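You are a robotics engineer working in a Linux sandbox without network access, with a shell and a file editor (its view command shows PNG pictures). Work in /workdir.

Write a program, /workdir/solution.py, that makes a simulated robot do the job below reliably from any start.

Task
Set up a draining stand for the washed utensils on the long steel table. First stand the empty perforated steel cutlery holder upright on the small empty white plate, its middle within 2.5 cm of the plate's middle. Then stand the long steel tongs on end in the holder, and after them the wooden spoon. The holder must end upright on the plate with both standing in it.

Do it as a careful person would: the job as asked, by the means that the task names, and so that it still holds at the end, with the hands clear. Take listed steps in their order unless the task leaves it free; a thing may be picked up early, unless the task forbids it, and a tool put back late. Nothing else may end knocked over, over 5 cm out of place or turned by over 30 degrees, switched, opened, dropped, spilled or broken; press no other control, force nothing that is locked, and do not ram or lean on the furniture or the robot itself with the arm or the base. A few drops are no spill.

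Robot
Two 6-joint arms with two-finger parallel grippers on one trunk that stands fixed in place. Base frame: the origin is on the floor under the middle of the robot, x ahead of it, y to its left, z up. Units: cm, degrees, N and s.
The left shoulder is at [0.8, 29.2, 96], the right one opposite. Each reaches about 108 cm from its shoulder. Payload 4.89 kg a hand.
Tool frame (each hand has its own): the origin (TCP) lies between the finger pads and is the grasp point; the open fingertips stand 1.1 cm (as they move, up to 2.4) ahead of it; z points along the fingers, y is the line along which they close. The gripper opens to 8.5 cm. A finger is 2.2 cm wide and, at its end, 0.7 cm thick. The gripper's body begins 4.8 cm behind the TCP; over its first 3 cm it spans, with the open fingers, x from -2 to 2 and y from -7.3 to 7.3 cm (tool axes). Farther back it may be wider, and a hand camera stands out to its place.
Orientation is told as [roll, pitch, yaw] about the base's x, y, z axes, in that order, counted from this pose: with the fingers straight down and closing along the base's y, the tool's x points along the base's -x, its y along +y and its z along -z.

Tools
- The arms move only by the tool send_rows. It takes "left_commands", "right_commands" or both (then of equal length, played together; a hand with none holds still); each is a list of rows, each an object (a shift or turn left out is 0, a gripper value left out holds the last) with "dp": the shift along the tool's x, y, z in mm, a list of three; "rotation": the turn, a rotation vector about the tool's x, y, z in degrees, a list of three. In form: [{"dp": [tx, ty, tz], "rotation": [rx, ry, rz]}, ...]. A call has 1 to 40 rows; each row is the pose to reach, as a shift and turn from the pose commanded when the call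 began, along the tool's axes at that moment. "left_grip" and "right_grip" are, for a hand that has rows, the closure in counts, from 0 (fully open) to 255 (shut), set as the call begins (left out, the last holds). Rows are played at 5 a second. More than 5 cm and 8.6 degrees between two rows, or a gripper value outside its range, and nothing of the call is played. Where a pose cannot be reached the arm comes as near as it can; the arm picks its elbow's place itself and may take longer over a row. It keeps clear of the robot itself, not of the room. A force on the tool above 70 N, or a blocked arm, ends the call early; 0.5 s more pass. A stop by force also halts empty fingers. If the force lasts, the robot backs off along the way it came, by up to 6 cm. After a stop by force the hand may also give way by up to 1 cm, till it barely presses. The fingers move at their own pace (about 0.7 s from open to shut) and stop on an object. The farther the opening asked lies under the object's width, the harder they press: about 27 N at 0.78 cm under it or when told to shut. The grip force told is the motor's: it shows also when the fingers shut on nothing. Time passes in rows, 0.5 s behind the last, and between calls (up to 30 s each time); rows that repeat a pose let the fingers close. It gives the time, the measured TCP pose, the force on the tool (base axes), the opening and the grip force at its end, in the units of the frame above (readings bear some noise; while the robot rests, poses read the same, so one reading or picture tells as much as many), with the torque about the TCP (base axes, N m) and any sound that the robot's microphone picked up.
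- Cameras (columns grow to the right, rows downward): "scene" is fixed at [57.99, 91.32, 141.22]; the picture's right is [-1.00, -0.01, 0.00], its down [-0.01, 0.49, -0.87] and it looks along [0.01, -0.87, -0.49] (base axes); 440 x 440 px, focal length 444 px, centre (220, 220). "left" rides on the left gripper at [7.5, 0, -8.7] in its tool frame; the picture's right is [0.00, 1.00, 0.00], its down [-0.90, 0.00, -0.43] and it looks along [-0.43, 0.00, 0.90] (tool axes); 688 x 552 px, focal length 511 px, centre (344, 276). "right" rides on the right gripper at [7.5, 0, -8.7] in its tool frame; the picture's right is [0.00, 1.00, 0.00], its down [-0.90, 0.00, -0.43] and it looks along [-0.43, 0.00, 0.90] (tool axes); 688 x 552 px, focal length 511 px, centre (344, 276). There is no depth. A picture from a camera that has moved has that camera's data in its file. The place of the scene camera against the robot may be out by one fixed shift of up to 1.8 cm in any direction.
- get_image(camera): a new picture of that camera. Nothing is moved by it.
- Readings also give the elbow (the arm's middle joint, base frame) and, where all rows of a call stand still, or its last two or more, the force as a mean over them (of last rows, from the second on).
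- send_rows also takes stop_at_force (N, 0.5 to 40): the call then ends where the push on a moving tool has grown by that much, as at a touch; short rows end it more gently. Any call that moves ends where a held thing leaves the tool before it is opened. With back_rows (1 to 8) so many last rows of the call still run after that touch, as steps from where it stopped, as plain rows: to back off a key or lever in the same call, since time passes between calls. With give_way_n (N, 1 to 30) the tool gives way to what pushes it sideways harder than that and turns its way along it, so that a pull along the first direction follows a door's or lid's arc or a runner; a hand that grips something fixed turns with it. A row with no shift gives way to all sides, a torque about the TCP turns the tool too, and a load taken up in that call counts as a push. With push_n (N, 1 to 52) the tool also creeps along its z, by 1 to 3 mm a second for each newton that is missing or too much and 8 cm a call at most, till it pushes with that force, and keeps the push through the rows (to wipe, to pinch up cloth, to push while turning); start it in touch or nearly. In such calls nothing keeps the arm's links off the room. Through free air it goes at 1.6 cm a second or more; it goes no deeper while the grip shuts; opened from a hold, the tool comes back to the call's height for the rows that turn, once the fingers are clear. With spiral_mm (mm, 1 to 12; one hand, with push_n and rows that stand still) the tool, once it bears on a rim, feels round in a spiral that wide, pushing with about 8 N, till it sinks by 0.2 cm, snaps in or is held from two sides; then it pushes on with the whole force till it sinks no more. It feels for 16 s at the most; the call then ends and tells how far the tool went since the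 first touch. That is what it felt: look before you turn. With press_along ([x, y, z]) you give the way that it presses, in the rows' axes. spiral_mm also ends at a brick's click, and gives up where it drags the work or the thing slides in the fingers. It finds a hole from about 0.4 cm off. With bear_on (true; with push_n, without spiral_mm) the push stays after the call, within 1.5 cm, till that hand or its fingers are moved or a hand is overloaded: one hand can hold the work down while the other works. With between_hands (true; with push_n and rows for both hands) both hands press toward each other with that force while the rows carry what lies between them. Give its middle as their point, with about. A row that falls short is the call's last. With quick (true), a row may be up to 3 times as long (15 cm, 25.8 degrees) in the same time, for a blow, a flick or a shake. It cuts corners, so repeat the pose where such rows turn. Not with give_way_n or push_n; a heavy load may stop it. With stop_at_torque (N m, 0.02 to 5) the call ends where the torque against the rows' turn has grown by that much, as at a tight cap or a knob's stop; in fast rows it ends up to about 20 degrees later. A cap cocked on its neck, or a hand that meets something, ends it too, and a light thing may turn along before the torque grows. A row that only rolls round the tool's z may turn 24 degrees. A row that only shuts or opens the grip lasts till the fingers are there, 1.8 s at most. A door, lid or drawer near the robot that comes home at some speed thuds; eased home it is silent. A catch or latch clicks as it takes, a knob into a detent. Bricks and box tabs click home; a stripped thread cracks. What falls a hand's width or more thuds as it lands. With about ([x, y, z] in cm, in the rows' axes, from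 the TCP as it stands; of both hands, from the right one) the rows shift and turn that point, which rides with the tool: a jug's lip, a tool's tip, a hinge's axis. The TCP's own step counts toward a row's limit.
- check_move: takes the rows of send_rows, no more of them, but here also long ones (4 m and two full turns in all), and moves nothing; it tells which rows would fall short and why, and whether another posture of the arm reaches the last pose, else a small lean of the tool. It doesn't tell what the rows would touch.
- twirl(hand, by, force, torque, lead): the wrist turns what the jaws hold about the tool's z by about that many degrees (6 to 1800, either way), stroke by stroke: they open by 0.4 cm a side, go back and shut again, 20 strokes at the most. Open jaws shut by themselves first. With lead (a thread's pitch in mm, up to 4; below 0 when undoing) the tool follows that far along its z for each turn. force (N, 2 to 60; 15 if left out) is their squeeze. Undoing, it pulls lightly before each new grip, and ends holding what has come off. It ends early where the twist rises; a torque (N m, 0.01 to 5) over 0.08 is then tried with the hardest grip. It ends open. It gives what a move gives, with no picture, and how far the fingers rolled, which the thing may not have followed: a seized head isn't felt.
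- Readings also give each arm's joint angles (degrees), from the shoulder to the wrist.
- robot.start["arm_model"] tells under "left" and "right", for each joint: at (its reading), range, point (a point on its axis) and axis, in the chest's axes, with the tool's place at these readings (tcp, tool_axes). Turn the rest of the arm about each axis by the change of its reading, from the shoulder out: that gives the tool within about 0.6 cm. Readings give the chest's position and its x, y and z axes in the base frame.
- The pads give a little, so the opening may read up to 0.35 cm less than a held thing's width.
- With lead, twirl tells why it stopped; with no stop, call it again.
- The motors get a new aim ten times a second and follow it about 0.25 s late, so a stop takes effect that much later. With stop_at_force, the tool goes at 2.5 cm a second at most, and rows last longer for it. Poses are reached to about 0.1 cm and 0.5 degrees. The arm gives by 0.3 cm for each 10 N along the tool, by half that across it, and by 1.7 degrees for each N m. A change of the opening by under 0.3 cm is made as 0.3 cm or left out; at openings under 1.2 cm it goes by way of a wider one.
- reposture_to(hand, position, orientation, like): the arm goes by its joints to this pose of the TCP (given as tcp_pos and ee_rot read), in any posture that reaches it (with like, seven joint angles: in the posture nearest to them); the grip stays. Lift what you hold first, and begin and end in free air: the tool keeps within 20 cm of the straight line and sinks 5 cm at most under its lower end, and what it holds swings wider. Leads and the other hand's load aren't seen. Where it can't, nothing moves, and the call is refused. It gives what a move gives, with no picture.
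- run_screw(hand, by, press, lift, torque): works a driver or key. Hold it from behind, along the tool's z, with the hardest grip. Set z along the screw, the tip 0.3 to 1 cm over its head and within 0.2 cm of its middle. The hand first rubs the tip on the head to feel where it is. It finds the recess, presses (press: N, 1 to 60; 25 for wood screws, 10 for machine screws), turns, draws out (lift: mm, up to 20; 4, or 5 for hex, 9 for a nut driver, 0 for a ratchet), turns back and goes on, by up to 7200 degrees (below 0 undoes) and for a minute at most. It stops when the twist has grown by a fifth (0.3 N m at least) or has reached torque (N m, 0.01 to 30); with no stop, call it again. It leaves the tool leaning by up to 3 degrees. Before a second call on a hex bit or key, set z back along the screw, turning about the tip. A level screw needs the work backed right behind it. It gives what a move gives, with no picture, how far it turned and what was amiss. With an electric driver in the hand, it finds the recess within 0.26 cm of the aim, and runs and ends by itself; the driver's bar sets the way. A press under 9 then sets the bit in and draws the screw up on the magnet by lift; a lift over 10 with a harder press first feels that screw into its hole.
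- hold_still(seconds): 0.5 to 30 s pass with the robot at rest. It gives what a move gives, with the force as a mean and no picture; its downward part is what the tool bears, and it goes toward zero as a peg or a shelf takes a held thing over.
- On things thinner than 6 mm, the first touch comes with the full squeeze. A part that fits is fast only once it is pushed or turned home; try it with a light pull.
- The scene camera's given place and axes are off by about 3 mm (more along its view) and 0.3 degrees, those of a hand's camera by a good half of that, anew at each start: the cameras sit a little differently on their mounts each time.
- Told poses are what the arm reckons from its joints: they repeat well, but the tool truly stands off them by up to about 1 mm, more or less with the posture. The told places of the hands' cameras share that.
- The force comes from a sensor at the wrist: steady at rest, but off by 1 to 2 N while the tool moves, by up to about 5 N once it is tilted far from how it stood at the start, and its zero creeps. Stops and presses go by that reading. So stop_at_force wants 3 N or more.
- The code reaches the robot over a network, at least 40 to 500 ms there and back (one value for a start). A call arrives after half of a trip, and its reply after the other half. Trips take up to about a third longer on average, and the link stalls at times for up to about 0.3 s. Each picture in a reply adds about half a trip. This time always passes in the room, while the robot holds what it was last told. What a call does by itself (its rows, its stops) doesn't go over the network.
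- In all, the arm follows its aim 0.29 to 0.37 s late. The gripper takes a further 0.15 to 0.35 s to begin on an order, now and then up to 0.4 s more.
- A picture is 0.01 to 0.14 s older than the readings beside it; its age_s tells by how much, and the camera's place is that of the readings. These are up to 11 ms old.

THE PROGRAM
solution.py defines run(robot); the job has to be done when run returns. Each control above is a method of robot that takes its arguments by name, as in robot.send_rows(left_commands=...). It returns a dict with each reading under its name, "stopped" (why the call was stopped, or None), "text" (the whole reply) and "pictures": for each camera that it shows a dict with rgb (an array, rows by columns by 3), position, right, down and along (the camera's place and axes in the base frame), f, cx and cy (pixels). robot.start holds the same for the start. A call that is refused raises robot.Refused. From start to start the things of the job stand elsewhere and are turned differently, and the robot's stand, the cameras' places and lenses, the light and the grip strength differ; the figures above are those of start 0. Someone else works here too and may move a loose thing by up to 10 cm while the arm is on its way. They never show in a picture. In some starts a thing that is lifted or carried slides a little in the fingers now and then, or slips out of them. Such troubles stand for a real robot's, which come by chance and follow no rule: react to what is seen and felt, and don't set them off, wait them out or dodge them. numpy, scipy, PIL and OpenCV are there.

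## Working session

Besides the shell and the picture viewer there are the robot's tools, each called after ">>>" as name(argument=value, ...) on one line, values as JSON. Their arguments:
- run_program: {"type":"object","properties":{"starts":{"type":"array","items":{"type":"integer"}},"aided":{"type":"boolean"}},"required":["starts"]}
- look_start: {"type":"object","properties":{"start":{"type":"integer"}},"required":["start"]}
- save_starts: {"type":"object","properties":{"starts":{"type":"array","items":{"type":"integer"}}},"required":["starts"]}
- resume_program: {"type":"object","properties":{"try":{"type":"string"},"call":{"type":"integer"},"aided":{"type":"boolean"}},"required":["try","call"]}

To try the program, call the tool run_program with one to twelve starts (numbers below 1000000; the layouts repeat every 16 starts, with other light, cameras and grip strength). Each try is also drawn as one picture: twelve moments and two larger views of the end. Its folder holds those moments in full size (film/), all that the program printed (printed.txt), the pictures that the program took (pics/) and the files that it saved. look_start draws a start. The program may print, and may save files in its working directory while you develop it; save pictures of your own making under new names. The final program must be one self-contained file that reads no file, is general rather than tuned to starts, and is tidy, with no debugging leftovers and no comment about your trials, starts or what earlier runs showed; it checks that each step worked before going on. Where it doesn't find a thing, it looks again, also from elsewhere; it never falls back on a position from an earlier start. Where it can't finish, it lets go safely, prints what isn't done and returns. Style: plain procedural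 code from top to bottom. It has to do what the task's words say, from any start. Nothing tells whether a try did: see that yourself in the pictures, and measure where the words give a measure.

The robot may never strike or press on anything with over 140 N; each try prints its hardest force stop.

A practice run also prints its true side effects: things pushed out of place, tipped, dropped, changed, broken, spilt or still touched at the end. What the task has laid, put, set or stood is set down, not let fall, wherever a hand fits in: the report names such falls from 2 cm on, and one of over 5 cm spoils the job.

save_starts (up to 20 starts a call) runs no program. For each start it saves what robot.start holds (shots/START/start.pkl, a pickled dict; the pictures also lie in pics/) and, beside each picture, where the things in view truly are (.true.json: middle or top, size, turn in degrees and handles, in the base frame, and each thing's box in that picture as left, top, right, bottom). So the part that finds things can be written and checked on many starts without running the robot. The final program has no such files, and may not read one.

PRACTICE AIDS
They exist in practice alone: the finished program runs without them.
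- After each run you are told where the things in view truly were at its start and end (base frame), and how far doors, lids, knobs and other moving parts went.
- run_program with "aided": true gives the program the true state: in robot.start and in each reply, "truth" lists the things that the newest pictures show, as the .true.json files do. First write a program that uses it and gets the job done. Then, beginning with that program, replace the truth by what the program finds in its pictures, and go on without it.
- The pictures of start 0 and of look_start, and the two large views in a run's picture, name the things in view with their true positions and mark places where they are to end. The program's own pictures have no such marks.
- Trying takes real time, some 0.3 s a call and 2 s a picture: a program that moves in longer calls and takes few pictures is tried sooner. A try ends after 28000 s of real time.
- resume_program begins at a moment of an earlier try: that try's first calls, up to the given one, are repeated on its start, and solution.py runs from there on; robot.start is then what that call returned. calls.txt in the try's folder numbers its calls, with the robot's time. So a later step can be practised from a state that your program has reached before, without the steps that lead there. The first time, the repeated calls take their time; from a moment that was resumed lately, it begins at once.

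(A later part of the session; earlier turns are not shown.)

View /workdir/runs/031_start32/film.png

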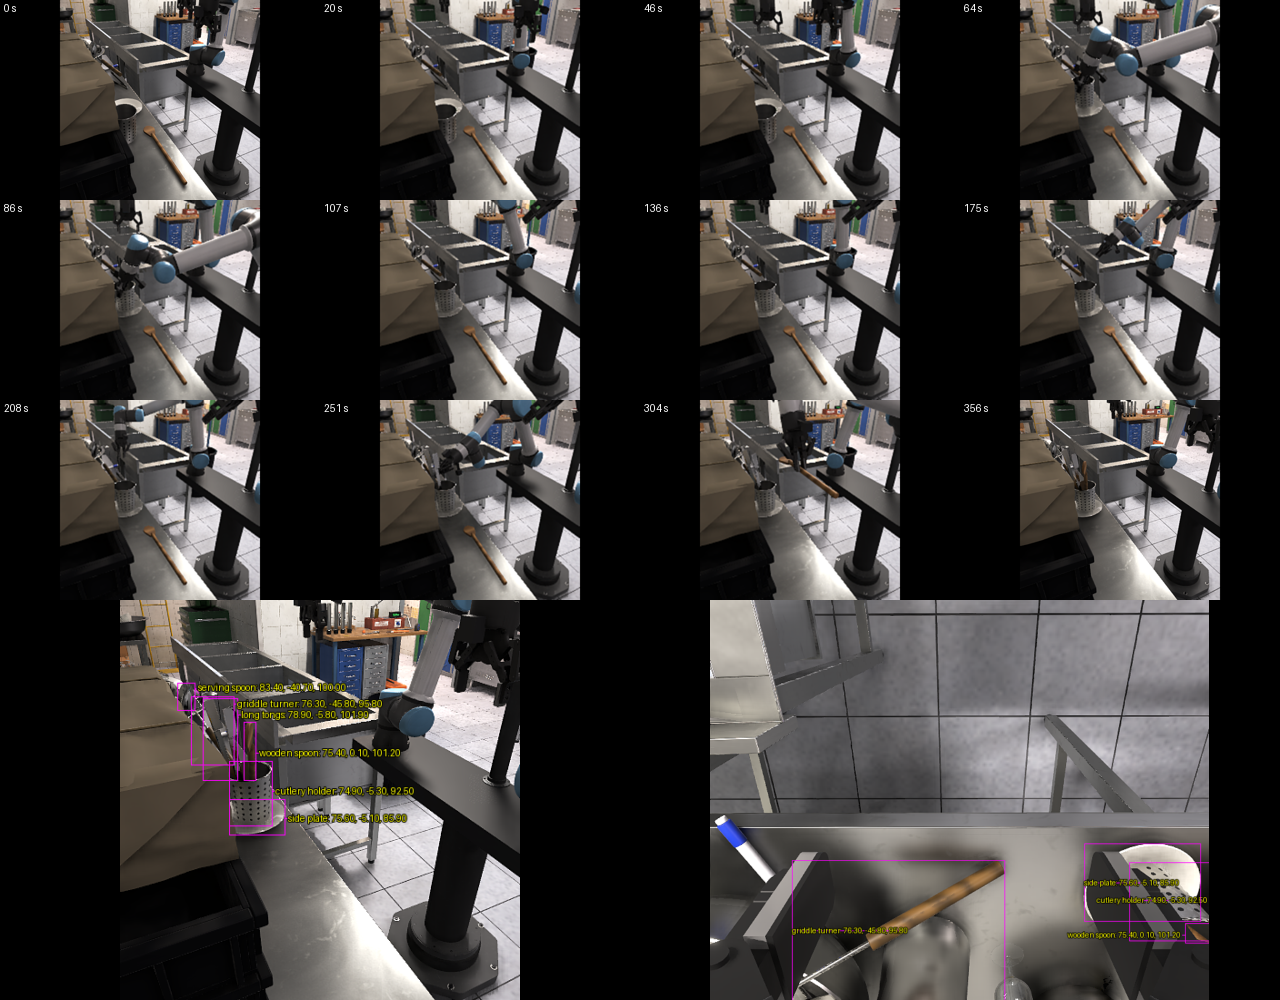

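>>> run_program(starts=[40,41,42,43,44,45,46,47], aided=true)

```text
start 40: the program ran to its end; ended at 290 s after 128 calls; force stops 0; side effects: none; picture: runs/032_start40/film.png
truly, at the start (base frame, cm): cutlery holder middle [81.3, 16.1, 91.8], turned 86.0 degrees; side plate middle [75.8, -13.3, 85.9], turned -12.0 degrees; long tongs middle [69.4, -42.7, 86.3], turned -77.0 degrees; wooden spoon middle [71.0, 30.8, 85.8], turned -90.0 degrees
truly, at the end (base frame, cm): cutlery holder middle [75.1, -13.3, 92.5], turned 70.0 degrees; side plate middle [75.8, -13.3, 85.9], turned -12.0 degrees; long tongs middle [79.0, -14.5, 101.8], turned 0.0 degrees; wooden spoon middle [75.1, -8.1, 101.5], turned 79.0 degrees; griddle turner middle [77.2, -44.5, 99.4], turned -74.0 degrees; serving spoon middle [83.3, -40.7, 100.0], turned 119.0 degrees
truly, parts that move: tongs arm turns from 0 (shut) to 14 (open) degrees: -0 at the start, -0 to -0 on the way, -0 at the end
Done. The holder is 0.5 cm off the plate's middle.

start 41: the program ran to its end; ended at 312 s after 138 calls; force stops 0; side effects: none; picture: runs/032_start41/film.png
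truly, at the start (base frame, cm): cutlery holder middle [64.4, 5.2, 91.8], turned -91.0 degrees; side plate middle [69.2, -16.4, 85.9], turned -49.0 degrees; long tongs middle [64.4, -47.7, 86.3], turned -77.0 degrees; wooden spoon middle [75.4, 32.4, 85.8], turned -102.0 degrees; griddle turner middle [72.3, -49.5, 99.4], turned -75.0 degrees; serving spoon middle [78.4, -45.7, 100.0], turned 119.0 degrees; serving spoon middle [80.0, -42.2, 99.3], turned 136.0 degrees; serving spoon middle [83.7, -39.9, 100.4], turned 99.0 degrees
truly, at the end (base frame, cm): cutlery holder middle [68.8, -16.3, 92.5], turned -100.0 degrees; side plate middle [69.2, -16.4, 85.9], turned -49.0 degrees; long tongs middle [72.8, -18.0, 101.8], turned -3.0 degrees; wooden spoon middle [70.1, -11.3, 101.4], turned 63.0 degrees; griddle turner middle [72.2, -49.5, 99.4], turned -74.0 degrees; tongs arm middle [72.9, -13.6, 104.3], turned to -0.0 degrees (shut 0.0, open 14.0); serving spoon middle [78.4, -45.7, 100.0], turned 119.0 degrees; serving spoon middle [80.0, -42.2, 99.3], turned 136.0 degrees; serving spoon middle [83.7, -39.9, 100.4], turned 99.0 degrees
truly, parts that move: tongs arm turns from 0 (shut) to 14 (open) degrees: -0 at the start, -0 to -0 on the way, -0 at the end
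Done. The holder is 0.0 cm off the plate's middle.

start 42: the program ran to its end; ended at 264 s after 129 calls; force stops 0; side effects: none; picture: runs/032_start42/film.png
truly, at the start (base frame, cm): cutlery holder middle [82.0, 6.0, 91.8], turned -90.0 degrees; side plate middle [76.0, -13.1, 85.9], turned -111.0 degrees; long tongs middle [69.4, -47.7, 86.3], turned -77.0 degrees; wooden spoon middle [69.2, 28.3, 85.8], turned -98.0 degrees
truly, at the end (base frame, cm): cutlery holder middle [75.3, -13.1, 92.5], turned -106.0 degrees; side plate middle [76.0, -13.1, 85.9], turned -111.0 degrees; long tongs middle [79.1, -14.3, 101.9], turned 8.0 degrees; wooden spoon middle [75.3, -7.6, 101.5], turned 75.0 degrees; griddle turner middle [77.2, -49.5, 99.4], turned -74.0 degrees
truly, parts that move: tongs arm turns from 0 (shut) to 14 (open) degrees: -0 at the start, -0 to -0 on the way, -0 at the end
Done. The holder is 0.9 cm off the plate's middle.

start 43: the program ran to its end; ended at 419 s after 200 calls; force stops 0; side effects: none; picture: runs/032_start43/film.png
truly, at the start (base frame, cm): cutlery holder middle [76.8, 8.8, 91.8], turned 18.0 degrees; side plate middle [69.4, -11.9, 85.9], turned -119.0 degrees; long tongs middle [64.4, -42.7, 86.3], turned -77.0 degrees; wooden spoon middle [71.4, 39.9, 85.8], turned -115.0 degrees; griddle turner middle [72.3, -44.5, 99.4], turned -75.0 degrees; serving spoon middle [78.4, -40.7, 100.0], turned 119.0 degrees
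truly, at the end (base frame, cm): cutlery holder middle [68.9, -11.9, 92.5], turned -6.0 degrees; side plate middle [69.4, -11.9, 85.9], turned -119.0 degrees; long tongs middle [72.9, -12.9, 101.8], turned 3.0 degrees; wooden spoon middle [69.5, -17.3, 101.2], turned -77.0 degrees; griddle turner middle [72.2, -44.5, 99.4], turned -74.0 degrees; serving spoon middle [78.4, -40.7, 100.0], turned 119.0 degrees; serving spoon middle [80.0, -37.2, 99.3], turned 136.0 degrees; serving spoon middle [80.8, -43.4, 99.7], turned 92.0 degrees; tongs arm middle [72.7, -8.5, 104.3], turned to -0.0 degrees (shut 0.0, open 14.0); serving spoon middle [83.7, -34.9, 100.4], turned 99.0 degrees
truly, parts that move: tongs arm turns from 0 (shut) to 14 (open) degrees: -0 at the start, -0 to -0 on the way, -0 at the end; sanitiser spray trigger turns from 0 (shut) to 20 (open) degrees: -0 at the start, -0 to -0 on the way, -0 at the end
Done. The holder is 0.1 cm off the plate's middle.

start 44: the program ran to its end; ended at 333 s after 174 calls; force stops 0; side effects: none; picture: runs/032_start44/film.png
truly, at the start (base frame, cm): cutlery holder middle [82.7, 30.7, 91.8], turned -87.0 degrees; side plate middle [75.6, -1.2, 85.9], turned -165.0 degrees; long tongs middle [69.4, -42.7, 86.3], turned -77.0 degrees; wooden spoon middle [71.0, 30.8, 85.8], turned -90.0 degrees
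truly, at the end (base frame, cm): cutlery holder middle [74.8, -1.2, 92.5], turned -132.0 degrees; side plate middle [75.6, -1.2, 85.9], turned -165.0 degrees; long tongs middle [79.0, -2.4, 101.7], turned -6.0 degrees; wooden spoon middle [74.9, 4.0, 101.5], turned 76.0 degrees; serving spoon middle [83.4, -40.7, 100.0], turned 119.0 degrees
truly, parts that move: tongs arm turns from 0 (shut) to 14 (open) degrees: -0 at the start, -0 to -0 on the way, -0 at the end
Done. The holder is 0.6 cm off the plate's middle.

start 45: the program ran to its end; ended at 336 s after 156 calls; force stops 0; side effects: none; picture: runs/032_start45/film.png
truly, at the start (base frame, cm): cutlery holder middle [87.6, 26.3, 91.8], turned 108.0 degrees; side plate middle [82.6, -3.5, 85.9], turned -71.0 degrees; long tongs middle [74.4, -42.7, 86.3], turned -77.0 degrees; wooden spoon middle [74.9, 37.0, 85.8], turned -93.0 degrees
truly, at the end (base frame, cm): cutlery holder middle [82.2, -3.3, 92.5], turned 103.0 degrees; side plate middle [82.6, -3.5, 85.9], turned -71.0 degrees; long tongs middle [81.3, -7.9, 99.7], turned -96.0 degrees; wooden spoon middle [81.3, 2.0, 101.7], turned 78.0 degrees
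truly, parts that move: tongs arm turns from 0 (shut) to 14 (open) degrees: -0 at the start, -0 to -0 on the way, -0 at the end
Done. The holder is 0.3 cm off the plate's middle.

start 46: the program ran to its end; ended at 336 s after 149 calls; force stops 0; side effects: none; picture: runs/032_start46/film.png
truly, at the start (base frame, cm): cutlery holder middle [82.5, 18.9, 91.8], turned 12.0 degrees; side plate middle [74.3, -14.7, 85.9], turned 9.0 degrees; long tongs middle [69.4, -42.7, 86.3], turned -77.0 degrees; wooden spoon middle [69.1, 19.4, 85.8], turned -95.0 degrees
truly, at the end (base frame, cm): cutlery holder middle [73.6, -15.2, 92.5], turned 1.0 degrees; side plate middle [74.3, -14.7, 85.9], turned 9.0 degrees; long tongs middle [77.5, -16.2, 101.9], turned 7.0 degrees; wooden spoon middle [75.1, -20.4, 101.2], turned -68.0 degrees; griddle turner middle [77.2, -44.5, 99.4], turned -74.0 degrees; serving spoon middle [83.4, -40.7, 100.0], turned 119.0 degrees
truly, parts that move: tongs arm turns from 0 (shut) to 14 (open) degrees: -0 at the start, -0 to -0 on the way, -0 at the end
Done. The holder is 0.9 cm off the plate's middle.

start 47: the program ran to its end; ended at 287 s after 136 calls; force stops 0; side effects: none; picture: runs/032_start47/film.png
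truly, at the start (base frame, cm): cutlery holder middle [82.0, 11.0, 91.8], turned -90.0 degrees; side plate middle [79.3, -7.8, 85.9], turned -91.0 degrees; long tongs middle [69.4, -42.7, 86.3], turned -77.0 degrees; wooden spoon middle [81.3, 36.9, 85.8], turned -103.0 degrees
truly, at the end (base frame, cm): cutlery holder middle [79.4, -8.2, 92.5], turned -98.0 degrees; side plate middle [79.3, -7.8, 85.9], turned -91.0 degrees; long tongs middle [83.4, -8.9, 101.9], turned 33.0 degrees; wooden spoon middle [79.1, -2.9, 101.4], turned 82.0 degrees; griddle turner middle [77.2, -44.5, 99.4], turned -74.0 degrees; serving spoon middle [83.4, -40.7, 100.0], turned 119.0 degrees
truly, parts that move: tongs arm turns from 0 (shut) to 14 (open) degrees: -0 at the start, -0 to -0 on the way, -0 at the end
Done. The holder is 0.5 cm off the plate's middle.
```

```bash
cd /workdir; for s in 40 41 42 43 44 45 46 47; do echo "== $s"; grep -E "reach_down.*False|ERR|left the tool|heard|lay_back|plan_drag|survey|plan_holder|inspect|stands_in|put_in|thud" runs/032_start$s/out.txt | cut -c1-200; done
```

```text
== 40
  pic 0 survey right
  pic 1 survey right
  pic 2 survey right
  pic 3 survey right
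  pic 4 survey right
  pic 5 survey right
  pic 6 survey right
  pic 7 survey right
  pic 8 survey right
  pic 9 survey right
  pic 10 survey left
  pic 11 survey left
  pic 12 survey left
  pic 13 survey left
  pic 14 survey left
  survey[] -> [] cpu 15.2
  plan_holder[] -> [left,0] cpu 0.0
t=99.8 l [78.32, -8.97, 119.36] [-6.0, -20.2, -35.3] w 3.47 F [3.1, 0.7, -0.4]  ERR 1.6 q [23.8, 57.5, 0.0, 1.9, 78.1, 80.2, -11.0]  
  pic 24 inspect left
  pic 25 inspect right
  inspect[] -> [] cpu 0.6
  pic 31 put_in left
  put_in['right', 'tongs'] -> True cpu 0.4 ([79.0, -14.5, 101.8], 0.0, 81, [86.0, 117.7])
  pic 32 inspect left
  pic 33 inspect right
  stands_in_holder['tongs'] -> True cpu 5.3 ([79.0, -14.5, 101.8], 0.0, 81, [86.0, 117.7])
  inspect[] -> [tongs] cpu 5.8
  pic 39 put_in right
  put_in['left', 'spoon'] -> True cpu 1.3 ([75.1, -8.1, 101.5], 79.0, 109, [85.2, 117.7])
  pic 40 inspect left
  pic 41 inspect right
  stands_in_holder['tongs'] -> True cpu 5.3 ([79.0, -14.5, 101.8], 0.0, 81, [86.0, 117.7])
  stands_in_holder['spoon'] -> True cpu 3.0 ([75.1, -8.1, 101.5], 79.0, 109, [85.2, 117.7])
  inspect[] -> [tongs,spoon] cpu 8.9
== 41
  pic 0 survey right
  pic 1 survey right
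  pic 2 survey right
  pic 3 survey right
  pic 4 survey right
  pic 5 survey right
  pic 6 survey right
  pic 7 survey right
  pic 8 survey right
  pic 9 survey right
  pic 10 survey left
  pic 11 survey left
  pic 12 survey left
  pic 13 survey left
  pic 14 survey left
  survey[] -> [] cpu 15.1
  plan_holder[] -> [left,0] cpu 0.0
  reach_down['left', 'holder'] -> False cpu 0.1 ([67.8, -0.3, 91.8], -91.0, 0, [85.0, 98.5])
  plan_holder[] -> [left,0] cpu 0.0
  pic 25 inspect left
  pic 26 inspect right
  inspect[] -> [] cpu 0.5
  pic 32 put_in left
  put_in['right', 'tongs'] -> True cpu 0.4 ([72.8, -18.0, 101.8], -3.0, 81, [86.0, 117.7])
  pic 33 inspect left
  pic 34 inspect right
  stands_in_holder['tongs'] -> True cpu 5.0 ([72.8, -18.0, 101.8], -3.0, 81, [86.0, 117.7])
  inspect[] -> [tongs] cpu 5.6
  pic 40 put_in right
  put_in['left', 'spoon'] -> True cpu 1.3 ([70.1, -11.3, 101.4], 63.0, 102, [85.1, 117.8])
  pic 41 inspect left
  pic 42 inspect right
  stands_in_holder['tongs'] -> True cpu 5.0 ([72.8, -18.0, 101.8], -3.0, 81, [86.0, 117.6])
  stands_in_holder['spoon'] -> True cpu 3.1 ([70.1, -11.3, 101.4], 63.0, 102, [85.1, 117.8])
  pic 43 inspect left
  pic 44 inspect right
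  inspect[] -> [tongs,spoon] cpu 9.3
== 42
  pic 0 survey right
  pic 1 survey right
  pic 2 survey right
  pic 3 survey right
  pic 4 survey right
  pic 5 survey right
  pic 6 survey right
  pic 7 survey right
  pic 8 survey right
  pic 9 survey right
  pic 10 survey left
  pic 11 survey left
  pic 12 survey left
  pic 13 survey left
  pic 14 survey left
  survey[] -> [] cpu 15.4
  plan_holder[] -> [left,0] cpu 0.0
t=85.4 l [78.61, -9.22, 120.19] [-5.5, -22.3, -38.5] w 3.55 F [0.5, -0.9, 0.4]  ERR 0.8 q [23.5, 57.6, 0.0, 1.2, 79.1, 79.1, -14.1]  
  pic 24 inspect left
  pic 25 inspect right
  inspect[] -> [] cpu 0.5
  pic 31 put_in left
  put_in['right', 'tongs'] -> True cpu 0.4 ([79.1, -14.3, 101.9], 8.0, 82, [86.1, 117.7])
  pic 32 inspect left
  pic 33 inspect right
  stands_in_holder['tongs'] -> True cpu 4.9 ([79.1, -14.3, 101.9], 8.0, 82, [86.1, 117.7])
  inspect[] -> [tongs] cpu 5.4
  pic 39 put_in right
  put_in['left', 'spoon'] -> True cpu 1.4 ([75.3, -7.6, 101.5], 75.0, 101, [85.1, 117.8])
  pic 40 inspect left
  pic 41 inspect right
  stands_in_holder['tongs'] -> True cpu 5.0 ([79.1, -14.3, 101.9], 8.0, 82, [86.1, 117.7])
  stands_in_holder['spoon'] -> True cpu 2.9 ([75.3, -7.6, 101.5], 75.0, 101, [85.1, 117.8])
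  inspect[] -> [tongs,spoon] cpu 8.4
== 43
  pic 0 survey right
  pic 1 survey right
  pic 2 survey right
  pic 3 survey right
  pic 4 survey right
  pic 5 survey right
  pic 6 survey right
  pic 7 survey right
  pic 8 survey right
  pic 9 survey right
  pic 10 survey left
  pic 11 survey left
  pic 12 survey left
  pic 13 survey left
  pic 14 survey left
  survey[] -> [] cpu 15.0
  plan_holder[] -> [left,0] cpu 0.0
  reach_down['left', 'holder'] -> False cpu 0.1 ([77.1, 16.9, 91.8], 18.0, 0, [85.0, 98.5])
  plan_holder[] -> [left,0] cpu 0.0
  pic 37 inspect left
  pic 38 inspect right
  inspect[] -> [] cpu 0.6
  pic 44 put_in left
  put_in['right', 'tongs'] -> True cpu 0.4 ([72.9, -12.9, 101.8], 4.0, 81, [86.0, 117.7])
  pic 45 inspect left
  pic 46 inspect right
  stands_in_holder['tongs'] -> True cpu 5.1 ([72.9, -12.9, 101.8], 4.0, 81, [86.0, 117.7])
  inspect[] -> [tongs] cpu 5.7
t=276.1 l [70.66, 37.06, 97.73] [0.2, 19.7, -113.1] w 0.0 F [1.3, 0.8, -1.0]   STOP stopped in row 8 (left hand): the held thing left the tool; the comman 
t=318.6 l [70.74, 37.1, 96.17] [0.0, 19.8, -113.6] w 0.0 F [0.9, 1.4, -1.1]   STOP stopped in row 7 (left hand): the held thing left the tool; the comman 
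  pic 62 put_in right
  put_in['left', 'spoon'] -> True cpu 1.3 ([69.5, -17.3, 101.2], -77.0, 65, [85.4, 117.0])
  pic 63 inspect left
  pic 64 inspect right
  stands_in_holder['tongs'] -> True cpu 5.2 ([72.9, -12.9, 101.8], 3.0, 81, [86.0, 117.6])
  stands_in_holder['spoon'] -> True cpu 3.1 ([69.5, -17.3, 101.2], -77.0, 65, [85.4, 117.0])
  inspect[] -> [tongs,spoon] cpu 8.8
== 44
  pic 0 survey right
  pic 1 survey right
  pic 2 survey right
  pic 3 survey right
  pic 4 survey right
  pic 5 survey right
  pic 6 survey right
  pic 7 survey right
  pic 8 survey right
  pic 9 survey right
  pic 10 survey left
  pic 11 survey left
  pic 12 survey left
  pic 13 survey left
  pic 14 survey left
  survey[] -> [] cpu 15.2
  plan_holder[] -> [left,0] cpu 0.0
  pic 30 inspect left
  pic 31 inspect right
  inspect[] -> [] cpu 0.6
t=133.9 r [66.91, -42.19, 90.48] [15.7, 19.0, -80.7] w 0.0 F [0.2, -0.8, 1.1]   STOP stopped in row 4 (right hand): the held thing left the tool; the comma 
  pic 42 put_in left
  put_in['right', 'tongs'] -> True cpu 0.4 ([79.0, -2.4, 101.7], -7.0, 80, [85.8, 117.6])
  pic 43 inspect left
  pic 44 inspect right
  stands_in_holder['tongs'] -> True cpu 5.2 ([79.0, -2.4, 101.7], -7.0, 80, [85.8, 117.6])
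  inspect[] -> [tongs] cpu 5.8
  reach_down['left', 'spoon'] -> False cpu 0.2 ([77.1, 30.6, 85.8], -90.0, 0, [85.0, 86.6])
  pic 54 put_in right
  put_in['left', 'spoon'] -> True cpu 1.4 ([74.9, 4.0, 101.5], 76.0, 101, [85.1, 117.9])
  pic 55 inspect left
  pic 56 inspect right
  stands_in_holder['tongs'] -> True cpu 5.1 ([79.0, -2.4, 101.7], -6.0, 80, [85.8, 117.6])
  stands_in_holder['spoon'] -> True cpu 3.0 ([74.9, 4.0, 101.5], 76.0, 101, [85.1, 117.9])
  inspect[] -> [tongs,spoon] cpu 8.7
== 45
  pic 0 survey right
  pic 1 survey right
  pic 2 survey right
  pic 3 survey right
  pic 4 survey right
  pic 5 survey right
  pic 6 survey right
  pic 7 survey right
  pic 8 survey right
  pic 9 survey right
  pic 10 survey left
  pic 11 survey left
  pic 12 survey left
  pic 13 survey left
  pic 14 survey left
  survey[] -> [] cpu 15.2
  plan_holder[] -> [left,0] cpu 0.0
  pic 33 inspect left
  pic 34 inspect right
  inspect[] -> [] cpu 0.5
  pic 40 put_in left
  put_in['right', 'tongs'] -> True cpu 0.4 ([81.1, -8.3, 99.7], -98.0, 93, [84.3, 115.1])
  pic 41 inspect left
  pic 42 inspect right
  stands_in_holder['tongs'] -> False cpu 5.3 ([81.1, -8.3, 99.7], -98.0, 93, [84.3, 115.1])
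  pic 43 inspect left
  pic 44 inspect right
  stands_in_holder['tongs'] -> True cpu 9.8 ([81.1, -8.3, 99.7], -98.0, 93, [84.3, 115.1])
  inspect[] -> [tongs] cpu 16.2
  pic 50 put_in right
  pic 51 put_in right
  put_in['left', 'spoon'] -> True cpu 2.6 ([81.3, 2.0, 101.7], 78.0, 96, [85.2, 118.2])
  pic 52 inspect left
  pic 53 inspect right
  stands_in_holder['tongs'] -> True cpu 5.2 ([81.3, -7.9, 99.7], -96.0, 92, [84.3, 115.1])
  stands_in_holder['spoon'] -> True cpu 3.2 ([81.3, 2.0, 101.7], 78.0, 96, [85.2, 118.2])
  inspect[] -> [tongs,spoon] cpu 8.8
== 46
  pic 0 survey right
  pic 1 survey right
  pic 2 survey right
  pic 3 survey right
  pic 4 survey right
  pic 5 survey right
  pic 6 survey right
  pic 7 survey right
  pic 8 survey right
  pic 9 survey right
  pic 10 survey left
  pic 11 survey left
  pic 12 survey left
  pic 13 survey left
  pic 14 survey left
  survey[] -> [] cpu 15.1
  plan_holder[] -> [left,0] cpu 0.0
  pic 33 inspect left
  pic 34 inspect right
  inspect[] -> [] cpu 0.5
  pic 40 put_in left
  put_in['right', 'tongs'] -> True cpu 0.4 ([77.5, -16.2, 101.9], 6.0, 81, [86.1, 117.6])
  pic 41 inspect left
  pic 42 inspect right
  stands_in_holder['tongs'] -> True cpu 5.1 ([77.5, -16.2, 101.9], 6.0, 81, [86.1, 117.6])
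  inspect[] -> [tongs] cpu 5.7
  pic 48 put_in right
  put_in['left', 'spoon'] -> True cpu 1.4 ([75.1, -20.4, 101.2], -68.0, 63, [85.5, 116.9])
  pic 49 inspect left
  pic 50 inspect right
  stands_in_holder['tongs'] -> True cpu 4.9 ([77.5, -16.2, 101.9], 7.0, 80, [86.1, 117.6])
  stands_in_holder['spoon'] -> True cpu 2.9 ([75.1, -20.4, 101.2], -68.0, 63, [85.5, 116.9])
  inspect[] -> [tongs,spoon] cpu 8.3
== 47
  pic 0 survey right
  pic 1 survey right
  pic 2 survey right
  pic 3 survey right
  pic 4 survey right
  pic 5 survey right
  pic 6 survey right
  pic 7 survey right
  pic 8 survey right
  pic 9 survey right
  pic 10 survey left
  pic 11 survey left
  pic 12 survey left
  pic 13 survey left
  pic 14 survey left
  survey[] -> [] cpu 15.0
  plan_holder[] -> [left,0] cpu 0.0
t=100.7 l [82.07, -3.77, 119.76] [-4.8, -22.2, -39.4] w 3.46 F [-0.7, -0.1, -0.5]  ERR 1.3 q [19.0, 57.9, 0.0, 1.1, 78.3, 77.9, -19.3]  
  pic 27 inspect left
  pic 28 inspect right
  inspect[] -> [] cpu 0.5
  pic 34 put_in left
  put_in['right', 'tongs'] -> True cpu 0.4 ([83.4, -8.9, 101.9], 33.0, 79, [86.1, 117.7])
  pic 35 inspect left
  pic 36 inspect right
  stands_in_holder['tongs'] -> True cpu 5.2 ([83.4, -8.9, 101.9], 33.0, 79, [86.1, 117.7])
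  inspect[] -> [tongs] cpu 5.7
  pic 42 put_in right
  put_in['left', 'spoon'] -> True cpu 1.3 ([79.1, -2.9, 101.4], 82.0, 103, [85.1, 117.7])
  pic 43 inspect left
  pic 44 inspect right
  stands_in_holder['tongs'] -> True cpu 5.1 ([83.4, -8.9, 101.9], 33.0, 79, [86.1, 117.7])
  stands_in_holder['spoon'] -> True cpu 2.9 ([79.1, -2.9, 101.4], 82.0, 103, [85.1, 117.7])
  inspect[] -> [tongs,spoon] cpu 8.6
```

View /workdir/runs/032_start45/film.png

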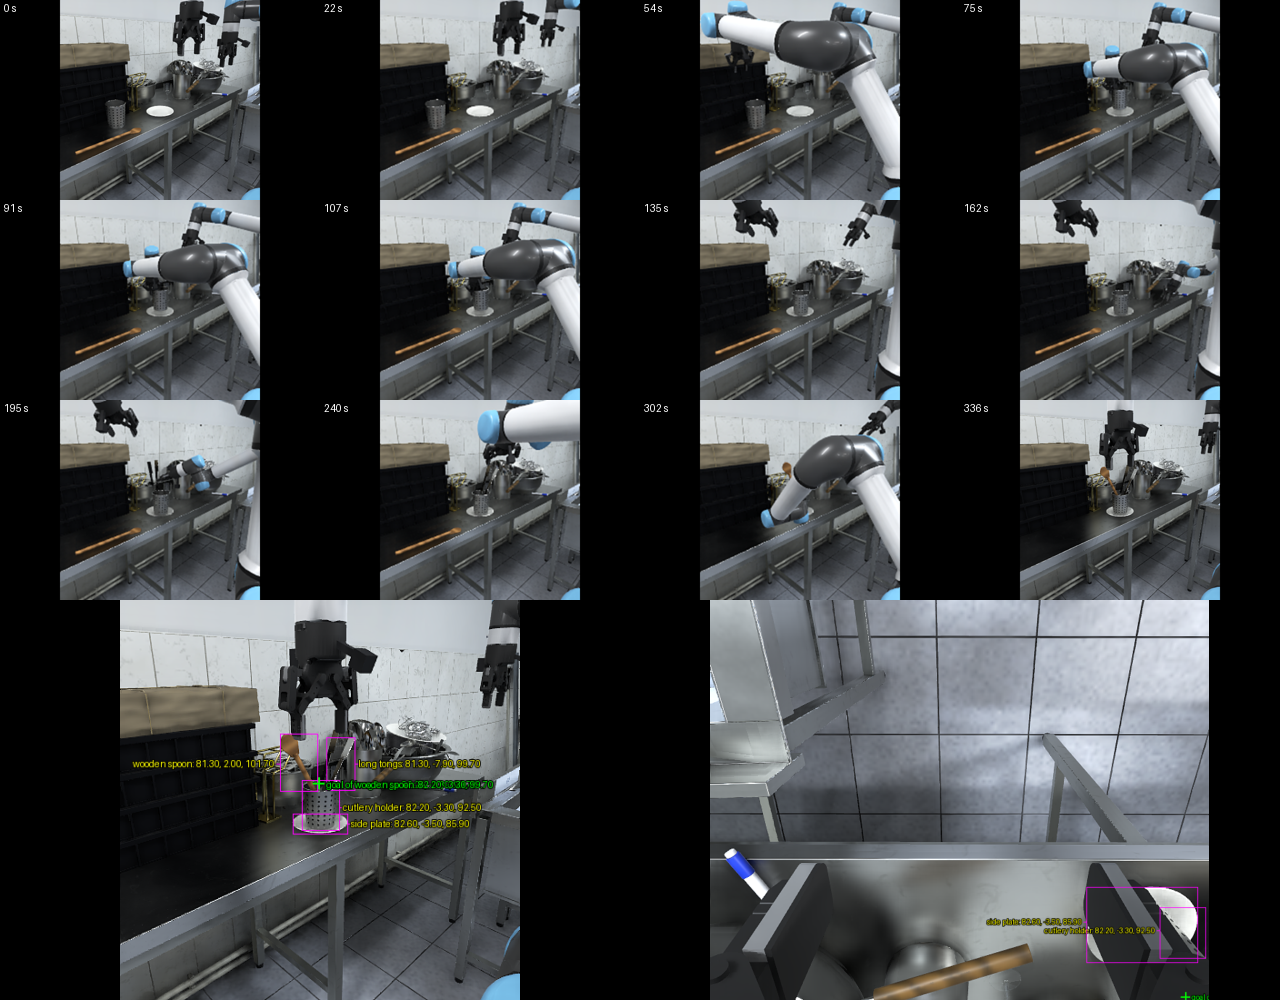

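```bash
cd /workdir; grep -v "^  pic" runs/032_start45/out.txt | cut -c1-175 | sed -n '30,118p'
```

```text
  fit['holder'] -> [<[88.42 26.69 98.3 ] x[1. 0. 0.]>,[0.28]] cpu 0.0 ([87.6, 26.3, 91.8], 108.0, 0, [85.0, 98.5])
  reach_down['left', 'holder'] -> True cpu 0.2 ([87.6, 26.3, 91.8], 108.0, 0, [85.0, 98.5])
t=66.1 l [88.67, 31.96, 97.07] [-4.4, -24.9, -9.0] w 0.76 F [1.2, 0.4, 0.0]    
t=68.5 l [88.7, 31.95, 100.53] [-4.5, -24.9, -9.0] w 0.76 F [1.0, 0.2, -2.5]    
  reachable['left'] -> True cpu 0.0
t=74.6 l [85.53, 0.98, 100.88] [-4.4, -25.0, -28.6] w 0.73 F [0.7, 0.7, -1.6]    
t=76.8 r [65.4, -11.0, 121.98] [0.0, -14.5, 35.2] w 8.53 F [0.3, 0.8, 0.3]    
t=79.5 r [73.87, -18.13, 122.01] [0.0, -14.4, 64.8] w 8.53 F [0.3, 0.6, 1.1]    
  fit['plate'] -> [<[82.74 -3.34 86.75] x[1. 0. 0.]>,[0.4  0.39]] cpu 0.2 ([82.6, -3.5, 85.9], -71.0, 0, [85.0, 86.8])
  fit['holder'] -> [<[ 83.21  -3.5  102.81] x[ 0.91 -0.42  0.02]>,[0.48 0.5 ]] cpu 0.2 ([83.2, -3.6, 95.6], 90.0, 1, [88.8, 102.5])
  reachable['left'] -> True cpu 0.0
t=82.7 l [85.45, 0.84, 100.04] [-5.1, -23.8, -33.9] w 0.73 F [0.4, 0.1, -1.0]    
t=84.9 r [65.21, -10.66, 121.98] [0.0, -14.6, 35.1] w 8.53 F [0.7, -0.2, 0.4]    
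t=87.6 r [73.72, -17.71, 122.03] [0.0, -14.7, 65.1] w 8.53 F [0.0, 1.2, 1.3]    
  fit['plate'] -> [<[82.75 -3.32 86.75] x[1. 0. 0.]>,[0.37 0.38]] cpu 0.2 ([82.6, -3.5, 85.9], -71.0, 0, [85.0, 86.8])
  fit['holder'] -> [<[ 82.91  -3.35 101.79] x[ 0.81 -0.58  0.02]>,[0.48 0.44]] cpu 0.2 ([82.6, -3.5, 94.8], 85.0, 2, [87.8, 101.8])
  reachable['left'] -> True cpu 0.0
t=90.7 l [84.87, 1.16, 100.32] [-5.0, -22.4, -29.0] w 0.73 F [0.8, 0.3, -1.4]    
t=92.8 r [65.14, -10.61, 121.99] [0.1, -14.7, 35.1] w 8.53 F [0.7, 0.6, 0.3]    
t=95.5 r [73.69, -17.78, 121.98] [0.0, -14.6, 64.8] w 8.53 F [0.1, 0.1, 1.1]    
  fit['plate'] -> [<[82.74 -3.34 86.75] x[1. 0. 0.]>,[0.37 0.37]] cpu 0.2 ([82.6, -3.5, 85.9], -71.0, 0, [85.0, 86.8])
  fit['holder'] -> [<[ 82.75  -3.19 101.99] x[ 0.73 -0.68 -0.02]>,[0.43 0.46]] cpu 0.2 ([82.3, -3.4, 95.1], 90.0, 3, [88.1, 102.1])
  reachable['left'] -> True cpu 0.0
t=99.2 l [83.99, 1.3, 100.23] [-5.5, -23.3, -16.6] w 0.73 F [1.0, 0.3, -1.4]    
t=101.4 r [65.2, -10.56, 122.03] [0.1, -14.6, 35.3] w 8.53 F [0.2, 0.1, 0.8]    
t=104.0 r [73.67, -17.78, 121.94] [0.1, -14.5, 64.8] w 8.53 F [-0.3, 1.0, 0.7]    
  fit['plate'] -> [<[82.74 -3.29 86.75] x[1. 0. 0.]>,[0.35 0.39]] cpu 0.2 ([82.6, -3.5, 85.9], -71.0, 0, [85.0, 86.8])
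  fit['holder'] -> [<[ 82.75  -3.29 101.97] x[ 0.82 -0.56  0.01]>,[0.41 0.5 ]] cpu 0.2 ([82.4, -3.6, 95.1], 102.0, 2, [88.1, 102.1])
  reachable['left'] -> True cpu 0.0
t=107.1 l [83.64, 1.41, 100.23] [-5.9, -22.5, -12.6] w 0.73 F [1.0, 0.3, -1.4]    
t=109.3 r [65.23, -10.64, 122.0] [0.2, -14.8, 35.2] w 8.53 F [0.6, 0.2, 0.2]    
t=111.9 r [73.69, -17.64, 122.06] [0.1, -14.7, 64.8] w 8.53 F [-0.7, 0.7, 0.9]    
  fit['plate'] -> [<[82.72 -3.3  86.75] x[1. 0. 0.]>,[0.36 0.4 ]] cpu 0.2 ([82.6, -3.5, 85.9], -71.0, 0, [85.0, 86.8])
  fit['holder'] -> [<[ 82.78  -3.31 101.99] x[ 0.88 -0.48  0.01]>,[0.42 0.49]] cpu 0.2 ([82.3, -3.7, 95.1], 106.0, 3, [88.0, 102.2])
t=119.1 l [83.56, 1.41, 97.8] [-6.0, -22.7, -12.6] w 0.73 F [1.2, 0.2, 0.9] {'stop_at_force': 4}  STOP stopped in row 25 (left hand): the force on the tool changed by as muc 
  carry_holder['left'] -> None cpu 2.7
t=121.9 l [83.56, 1.4, 97.8] [-6.0, -22.7, -12.6] w 3.48 F [0.9, 0.3, 0.5]    
t=123.9 l [83.57, 1.4, 101.78] [-6.0, -22.7, -12.6] w 3.48 F [1.1, 0.2, -0.4]    
t=126.3 l [83.64, 1.35, 121.01] [-6.0, -22.7, -12.6] w 3.48 F [0.6, 0.1, -0.1]    
t=129.2 l [65.36, 21.27, 128.66] [0.0, -29.5, -54.6] w 8.53 F [0.5, -0.1, 0.6]    
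t=131.7 r [65.43, -28.02, 128.55] [0.0, -29.6, 54.9] w 8.53 F [0.3, 1.0, 0.8]    
  fit['plate'] -> [<[82.63 -2.91 86.75] x[1. 0. 0.]>,[0.44 0.29]] cpu 0.2 ([82.6, -3.5, 85.9], -71.0, 0, [85.0, 86.8])
  fit['holder'] -> [<[82.34 -3.33 99.  ] x[1. 0. 0.]>,[0.53 0.44]] cpu 0.2 ([82.0, -3.7, 92.5], 99.0, 0, [85.7, 99.2])
  inspect[] -> [] cpu 0.5
t=134.6 l [63.34, 34.33, 134.64] [0.3, -44.7, -63.3] w 8.53 F [-0.3, 0.2, 1.1]    
t=138.0 r [65.85, -37.97, 123.91] [0.1, -5.7, 0.1] w 8.53 F [0.0, 0.0, 0.0]    
t=140.5 r [72.08, -47.87, 126.34] [0.0, 4.4, 0.0] w 8.53 F [-0.9, 0.4, -0.8]    
  fit['tongs'] -> [<[ 73.36 -26.72  85.8 ] x[ 0.21 -0.98  0.  ]>,[0.46 0.53]] cpu 0.2 ([74.4, -42.7, 86.3], -77.0, 0, [85.0, 87.6])
  locate['right', 'tongs'] -> True cpu 1.3
  reachable['right'] -> True cpu 0.0
  plan_pick['right', 'tongs'] -> [<[ 74.21 -46.11  88.03] x[-0.17  0.93  0.33]>,2.40,<[17.37  0.31  8.94] x[-0.93  0.12 -0.34]>,[<[ 74.21 -46.11  89.23] x[-0.17  0.93  0.33]>,
t=148.3 r [67.93, -56.96, 115.39] [15.7, 19.1, -79.3] w 2.4 F [1.0, 0.6, 1.2]    
t=150.9 r [71.08, -51.5, 101.65] [16.0, 19.5, -79.5] w 2.4 F [-0.1, 0.8, 1.6]    
  fit['tongs'] -> [<[ 72.43 -27.21  85.8 ] x[ 0.23 -0.97  0.  ]>,[0.53]] cpu 0.1 ([74.4, -42.7, 86.3], -77.0, 0, [85.0, 87.6])
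t=153.4 r [72.46, -47.97, 92.59] [16.0, 19.2, -79.1] w 2.4 F [0.4, 0.6, 0.6]    
  fit['tongs'] -> [<[ 72.47 -27.66  85.8 ] x[ 0.24 -0.97  0.  ]>,[0.57]] cpu 0.1 ([74.4, -42.7, 86.3], -77.0, 0, [85.0, 87.6])
t=157.2 r [73.45, -46.59, 88.95] [16.0, 19.3, -79.1] w 2.4 F [0.5, 0.2, 1.4] {'stop_at_force': 5}   
t=161.8 r [73.64, -46.13, 87.98] [15.9, 19.3, -79.6] w 2.4 F [0.7, 1.0, 1.7] {'stop_at_force': 4}  STOP stopped in row 19 (right hand): the force on the tool changed by as mu 
t=163.0 r [73.64, -46.13, 88.18] [16.0, 19.3, -79.6] w 2.4 F [1.1, 0.7, 0.4]    
  fit['tongs'] -> [<[ 72.58 -27.14  85.8 ] x[ 0.22 -0.97  0.  ]>,[0.52]] cpu 0.1 ([74.4, -42.7, 86.3], -77.0, 0, [85.0, 87.6])
  reach_down['right', 'tongs'] -> True cpu 0.3 ([74.4, -42.7, 86.3], -77.0, 0, [85.0, 87.6])
t=166.3 r [73.65, -46.13, 88.2] [15.9, 19.3, -79.6] w 0.24 F [0.6, 0.7, 0.4]    
t=168.1 r [72.04, -41.99, 90.45] [15.6, 19.4, -81.4] w 0.24 F [0.5, 0.0, -0.2]    
t=173.6 r [71.98, -42.03, 121.09] [16.0, 19.2, -81.3] w 0.24 F [0.3, 0.4, -0.8]    
  reachable['right'] -> True cpu 0.0
  plan_stand['right', 'tongs'] -> [0.00,[84.18 -2.84 86.  ],[83.31 -3.07 99.  ],[85.82 -2.4  99.  ],14.87] cpu 0.0
t=181.9 r [80.1, -6.67, 123.86] [24.7, -72.6, -8.2] w 0.24 F [1.6, -0.2, 1.3]    
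  fit['holder'] -> [<[82.32 -3.36 99.  ] x[1. 0. 0.]>,[0.56]] cpu 0.1 ([82.0, -3.7, 92.5], 99.0, 0, [85.7, 99.2])
  fit['tongs'] -> [<[ 83.75  -3.19 104.86] x[-0.08 -0.02  1.  ]>,[0.32]] cpu 0.2 ([82.0, -5.3, 120.7], -166.0, 94, [104.9, 136.5])
t=184.5 r [79.56, -6.63, 122.01] [24.1, -71.9, -8.5] w 0.24 F [2.5, -0.3, 2.2]    
t=194.7 r [84.37, -5.34, 107.01] [15.1, -61.1, 0.3] w 0.24 F [2.1, -0.1, 0.9] {'stop_at_force': 4}   
t=200.1 r [84.42, -5.38, 105.43] [15.7, -61.5, -0.7] w 0.24 F [1.7, 0.1, 2.8] {'stop_at_force': 3}  STOP stopped in row 23 (right hand): the force on the tool changed by as mu
t=202.7 r [84.42, -5.37, 105.44] [15.7, -61.5, -0.7] w 1.4 F [1.8, 0.7, 2.4]    
t=206.9 r [80.14, -6.62, 107.76] [15.7, -61.5, -0.7] w 1.4 F [1.9, 0.6, 1.9]    
t=209.7 r [69.22, -10.05, 125.74] [15.7, -61.5, -0.7] w 1.4 F [1.7, -0.2, 1.9]    
  put_in['right', 'tongs'] -> True cpu 0.4 ([81.1, -8.3, 99.7], -98.0, 93, [84.3, 115.1])
t=211.7 l [65.32, 21.74, 128.6] [-0.1, -29.8, -55.1] w 8.53 F [0.4, 0.6, 0.7]    
t=215.3 r [65.43, -27.62, 128.6] [0.4, -29.5, 55.0] w 8.53 F [0.9, 0.7, 1.1]    
  fit['plate'] -> [<[82.62 -2.87 86.75] x[1. 0. 0.]>,[0.45 0.23]] cpu 0.2 ([82.6, -3.5, 85.9], -71.0, 0, [85.0, 86.8])
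  fit['holder'] -> [<[82.27 -3.4  99.  ] x[1. 0. 0.]>,[0.41 0.37]] cpu 0.2 ([82.0, -3.8, 92.5], 98.0, 0, [85.7, 99.2])
  fit['tongs'] -> [<[88.15 -2.53 84.82] x[-0.07  0.07  1.  ]>,[0.06 0.4 ]] cpu 0.5 ([81.1, -8.3, 99.7], -98.0, 93, [84.3, 115.1])
  fit['tongs'] -> [<[89.04 -2.47 80.35] x[-0.1   0.06  0.99]>,[0.12 0.47]] cpu 0.5 ([81.1, -8.3, 99.7], -98.0, 93, [84.3, 115.1])
  fit['tongs'] -> [<[85.12 -5.49 86.24] x[-0.19 -0.08  0.98]>,[0.34 0.35]] cpu 1.1 ([81.1, -8.3, 99.7], -98.0, 93, [84.3, 115.1])
  fit['tongs'] -> [<[85.11 -5.59 87.05] x[-0.2  -0.09  0.98]>,[0.35 0.33]] cpu 0.4 ([81.1, -8.3, 99.7], -98.0, 93, [84.3, 115.1])
  fit['tongs'] -> [<[85.11 -5.87 86.25] x[-0.19 -0.07  0.98]>,[0.34 0.35]] cpu 0.9 ([81.1, -8.3, 99.7], -98.0, 93, [84.3, 115.1])
  fit['tongs'] -> [<[85.14 -5.75 87.03] x[-0.2  -0.08  0.98]>,[0.35 0.34]] cpu 0.4 ([81.1, -8.3, 99.7], -98.0, 93, [84.3, 115.1])
  fit['tongs'] -> [<[85.7  -5.86 87.25] x[-0.23 -0.08  0.97]>,[0.31 0.37]] cpu 1.1 ([81.1, -8.3, 99.7], -98.0, 93, [84.3, 115.1])
  fit['tongs'] -> [<[85.62 -6.12 87.49] x[-0.23 -0.07  0.97]>,[0.31 0.37]] cpu 0.4 ([81.1, -8.3, 99.7], -98.0, 93, [84.3, 115.1])
  stands_in_holder['tongs'] -> False cpu 5.3 ([81.1, -8.3, 99.7], -98.0, 93, [84.3, 115.1])
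```

```bash
cd /workdir/dev; cat show.py; python3 show.py 3 0.62 "put_in|inspect" 032_start45
```

```text
import sys,pickle,cv2,numpy as np,glob,re
def loadlog(run):
    L=pickle.load(open(glob.glob(f'/workdir/runs/{run}*/log.pkl')[0],'rb'))
    for l in L: l['pic']['rgb']=cv2.imdecode(l['pic']['rgb'],1)
    return L
def sheet(ims,cols,sc,names=None,out='/workdir/dev/t.png'):
    o=[]
    H=max(i.shape[0] for i in ims); W=max(i.shape[1] for i in ims)
    for k,i in enumerate(ims):
        c=np.zeros((H,W,3),np.uint8); c[:i.shape[0],:i.shape[1]]=i if i.ndim==3 else i[...,None]
        c=cv2.resize(c,None,fx=sc,fy=sc,interpolation=cv2.INTER_AREA if sc<1 else cv2.INTER_CUBIC)
        if names: cv2.putText(c,names[k],(3,14),0,0.5,(255,255,0),1)
        o.append(c)
    while len(o)%cols: o.append(np.zeros_like(o[0]))
    cv2.imwrite(out,np.vstack([np.hstack(o[i:i+cols]) for i in range(0,len(o),cols)])[...,::-1])
if __name__=='__main__':
    ims=[];nm=[]
    for run in sys.argv[4:]:
        for k,l in enumerate(loadlog(run)):
            if re.search(sys.argv[3],f"{k}:{l['tag']}_{l['cam']}"): ims.append(l['pic']['rgb']); nm.append(f"{run} {k}:{l['tag']}_{l['cam']}")
    sheet(ims,int(sys.argv[1]),float(sys.argv[2]),nm)
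```

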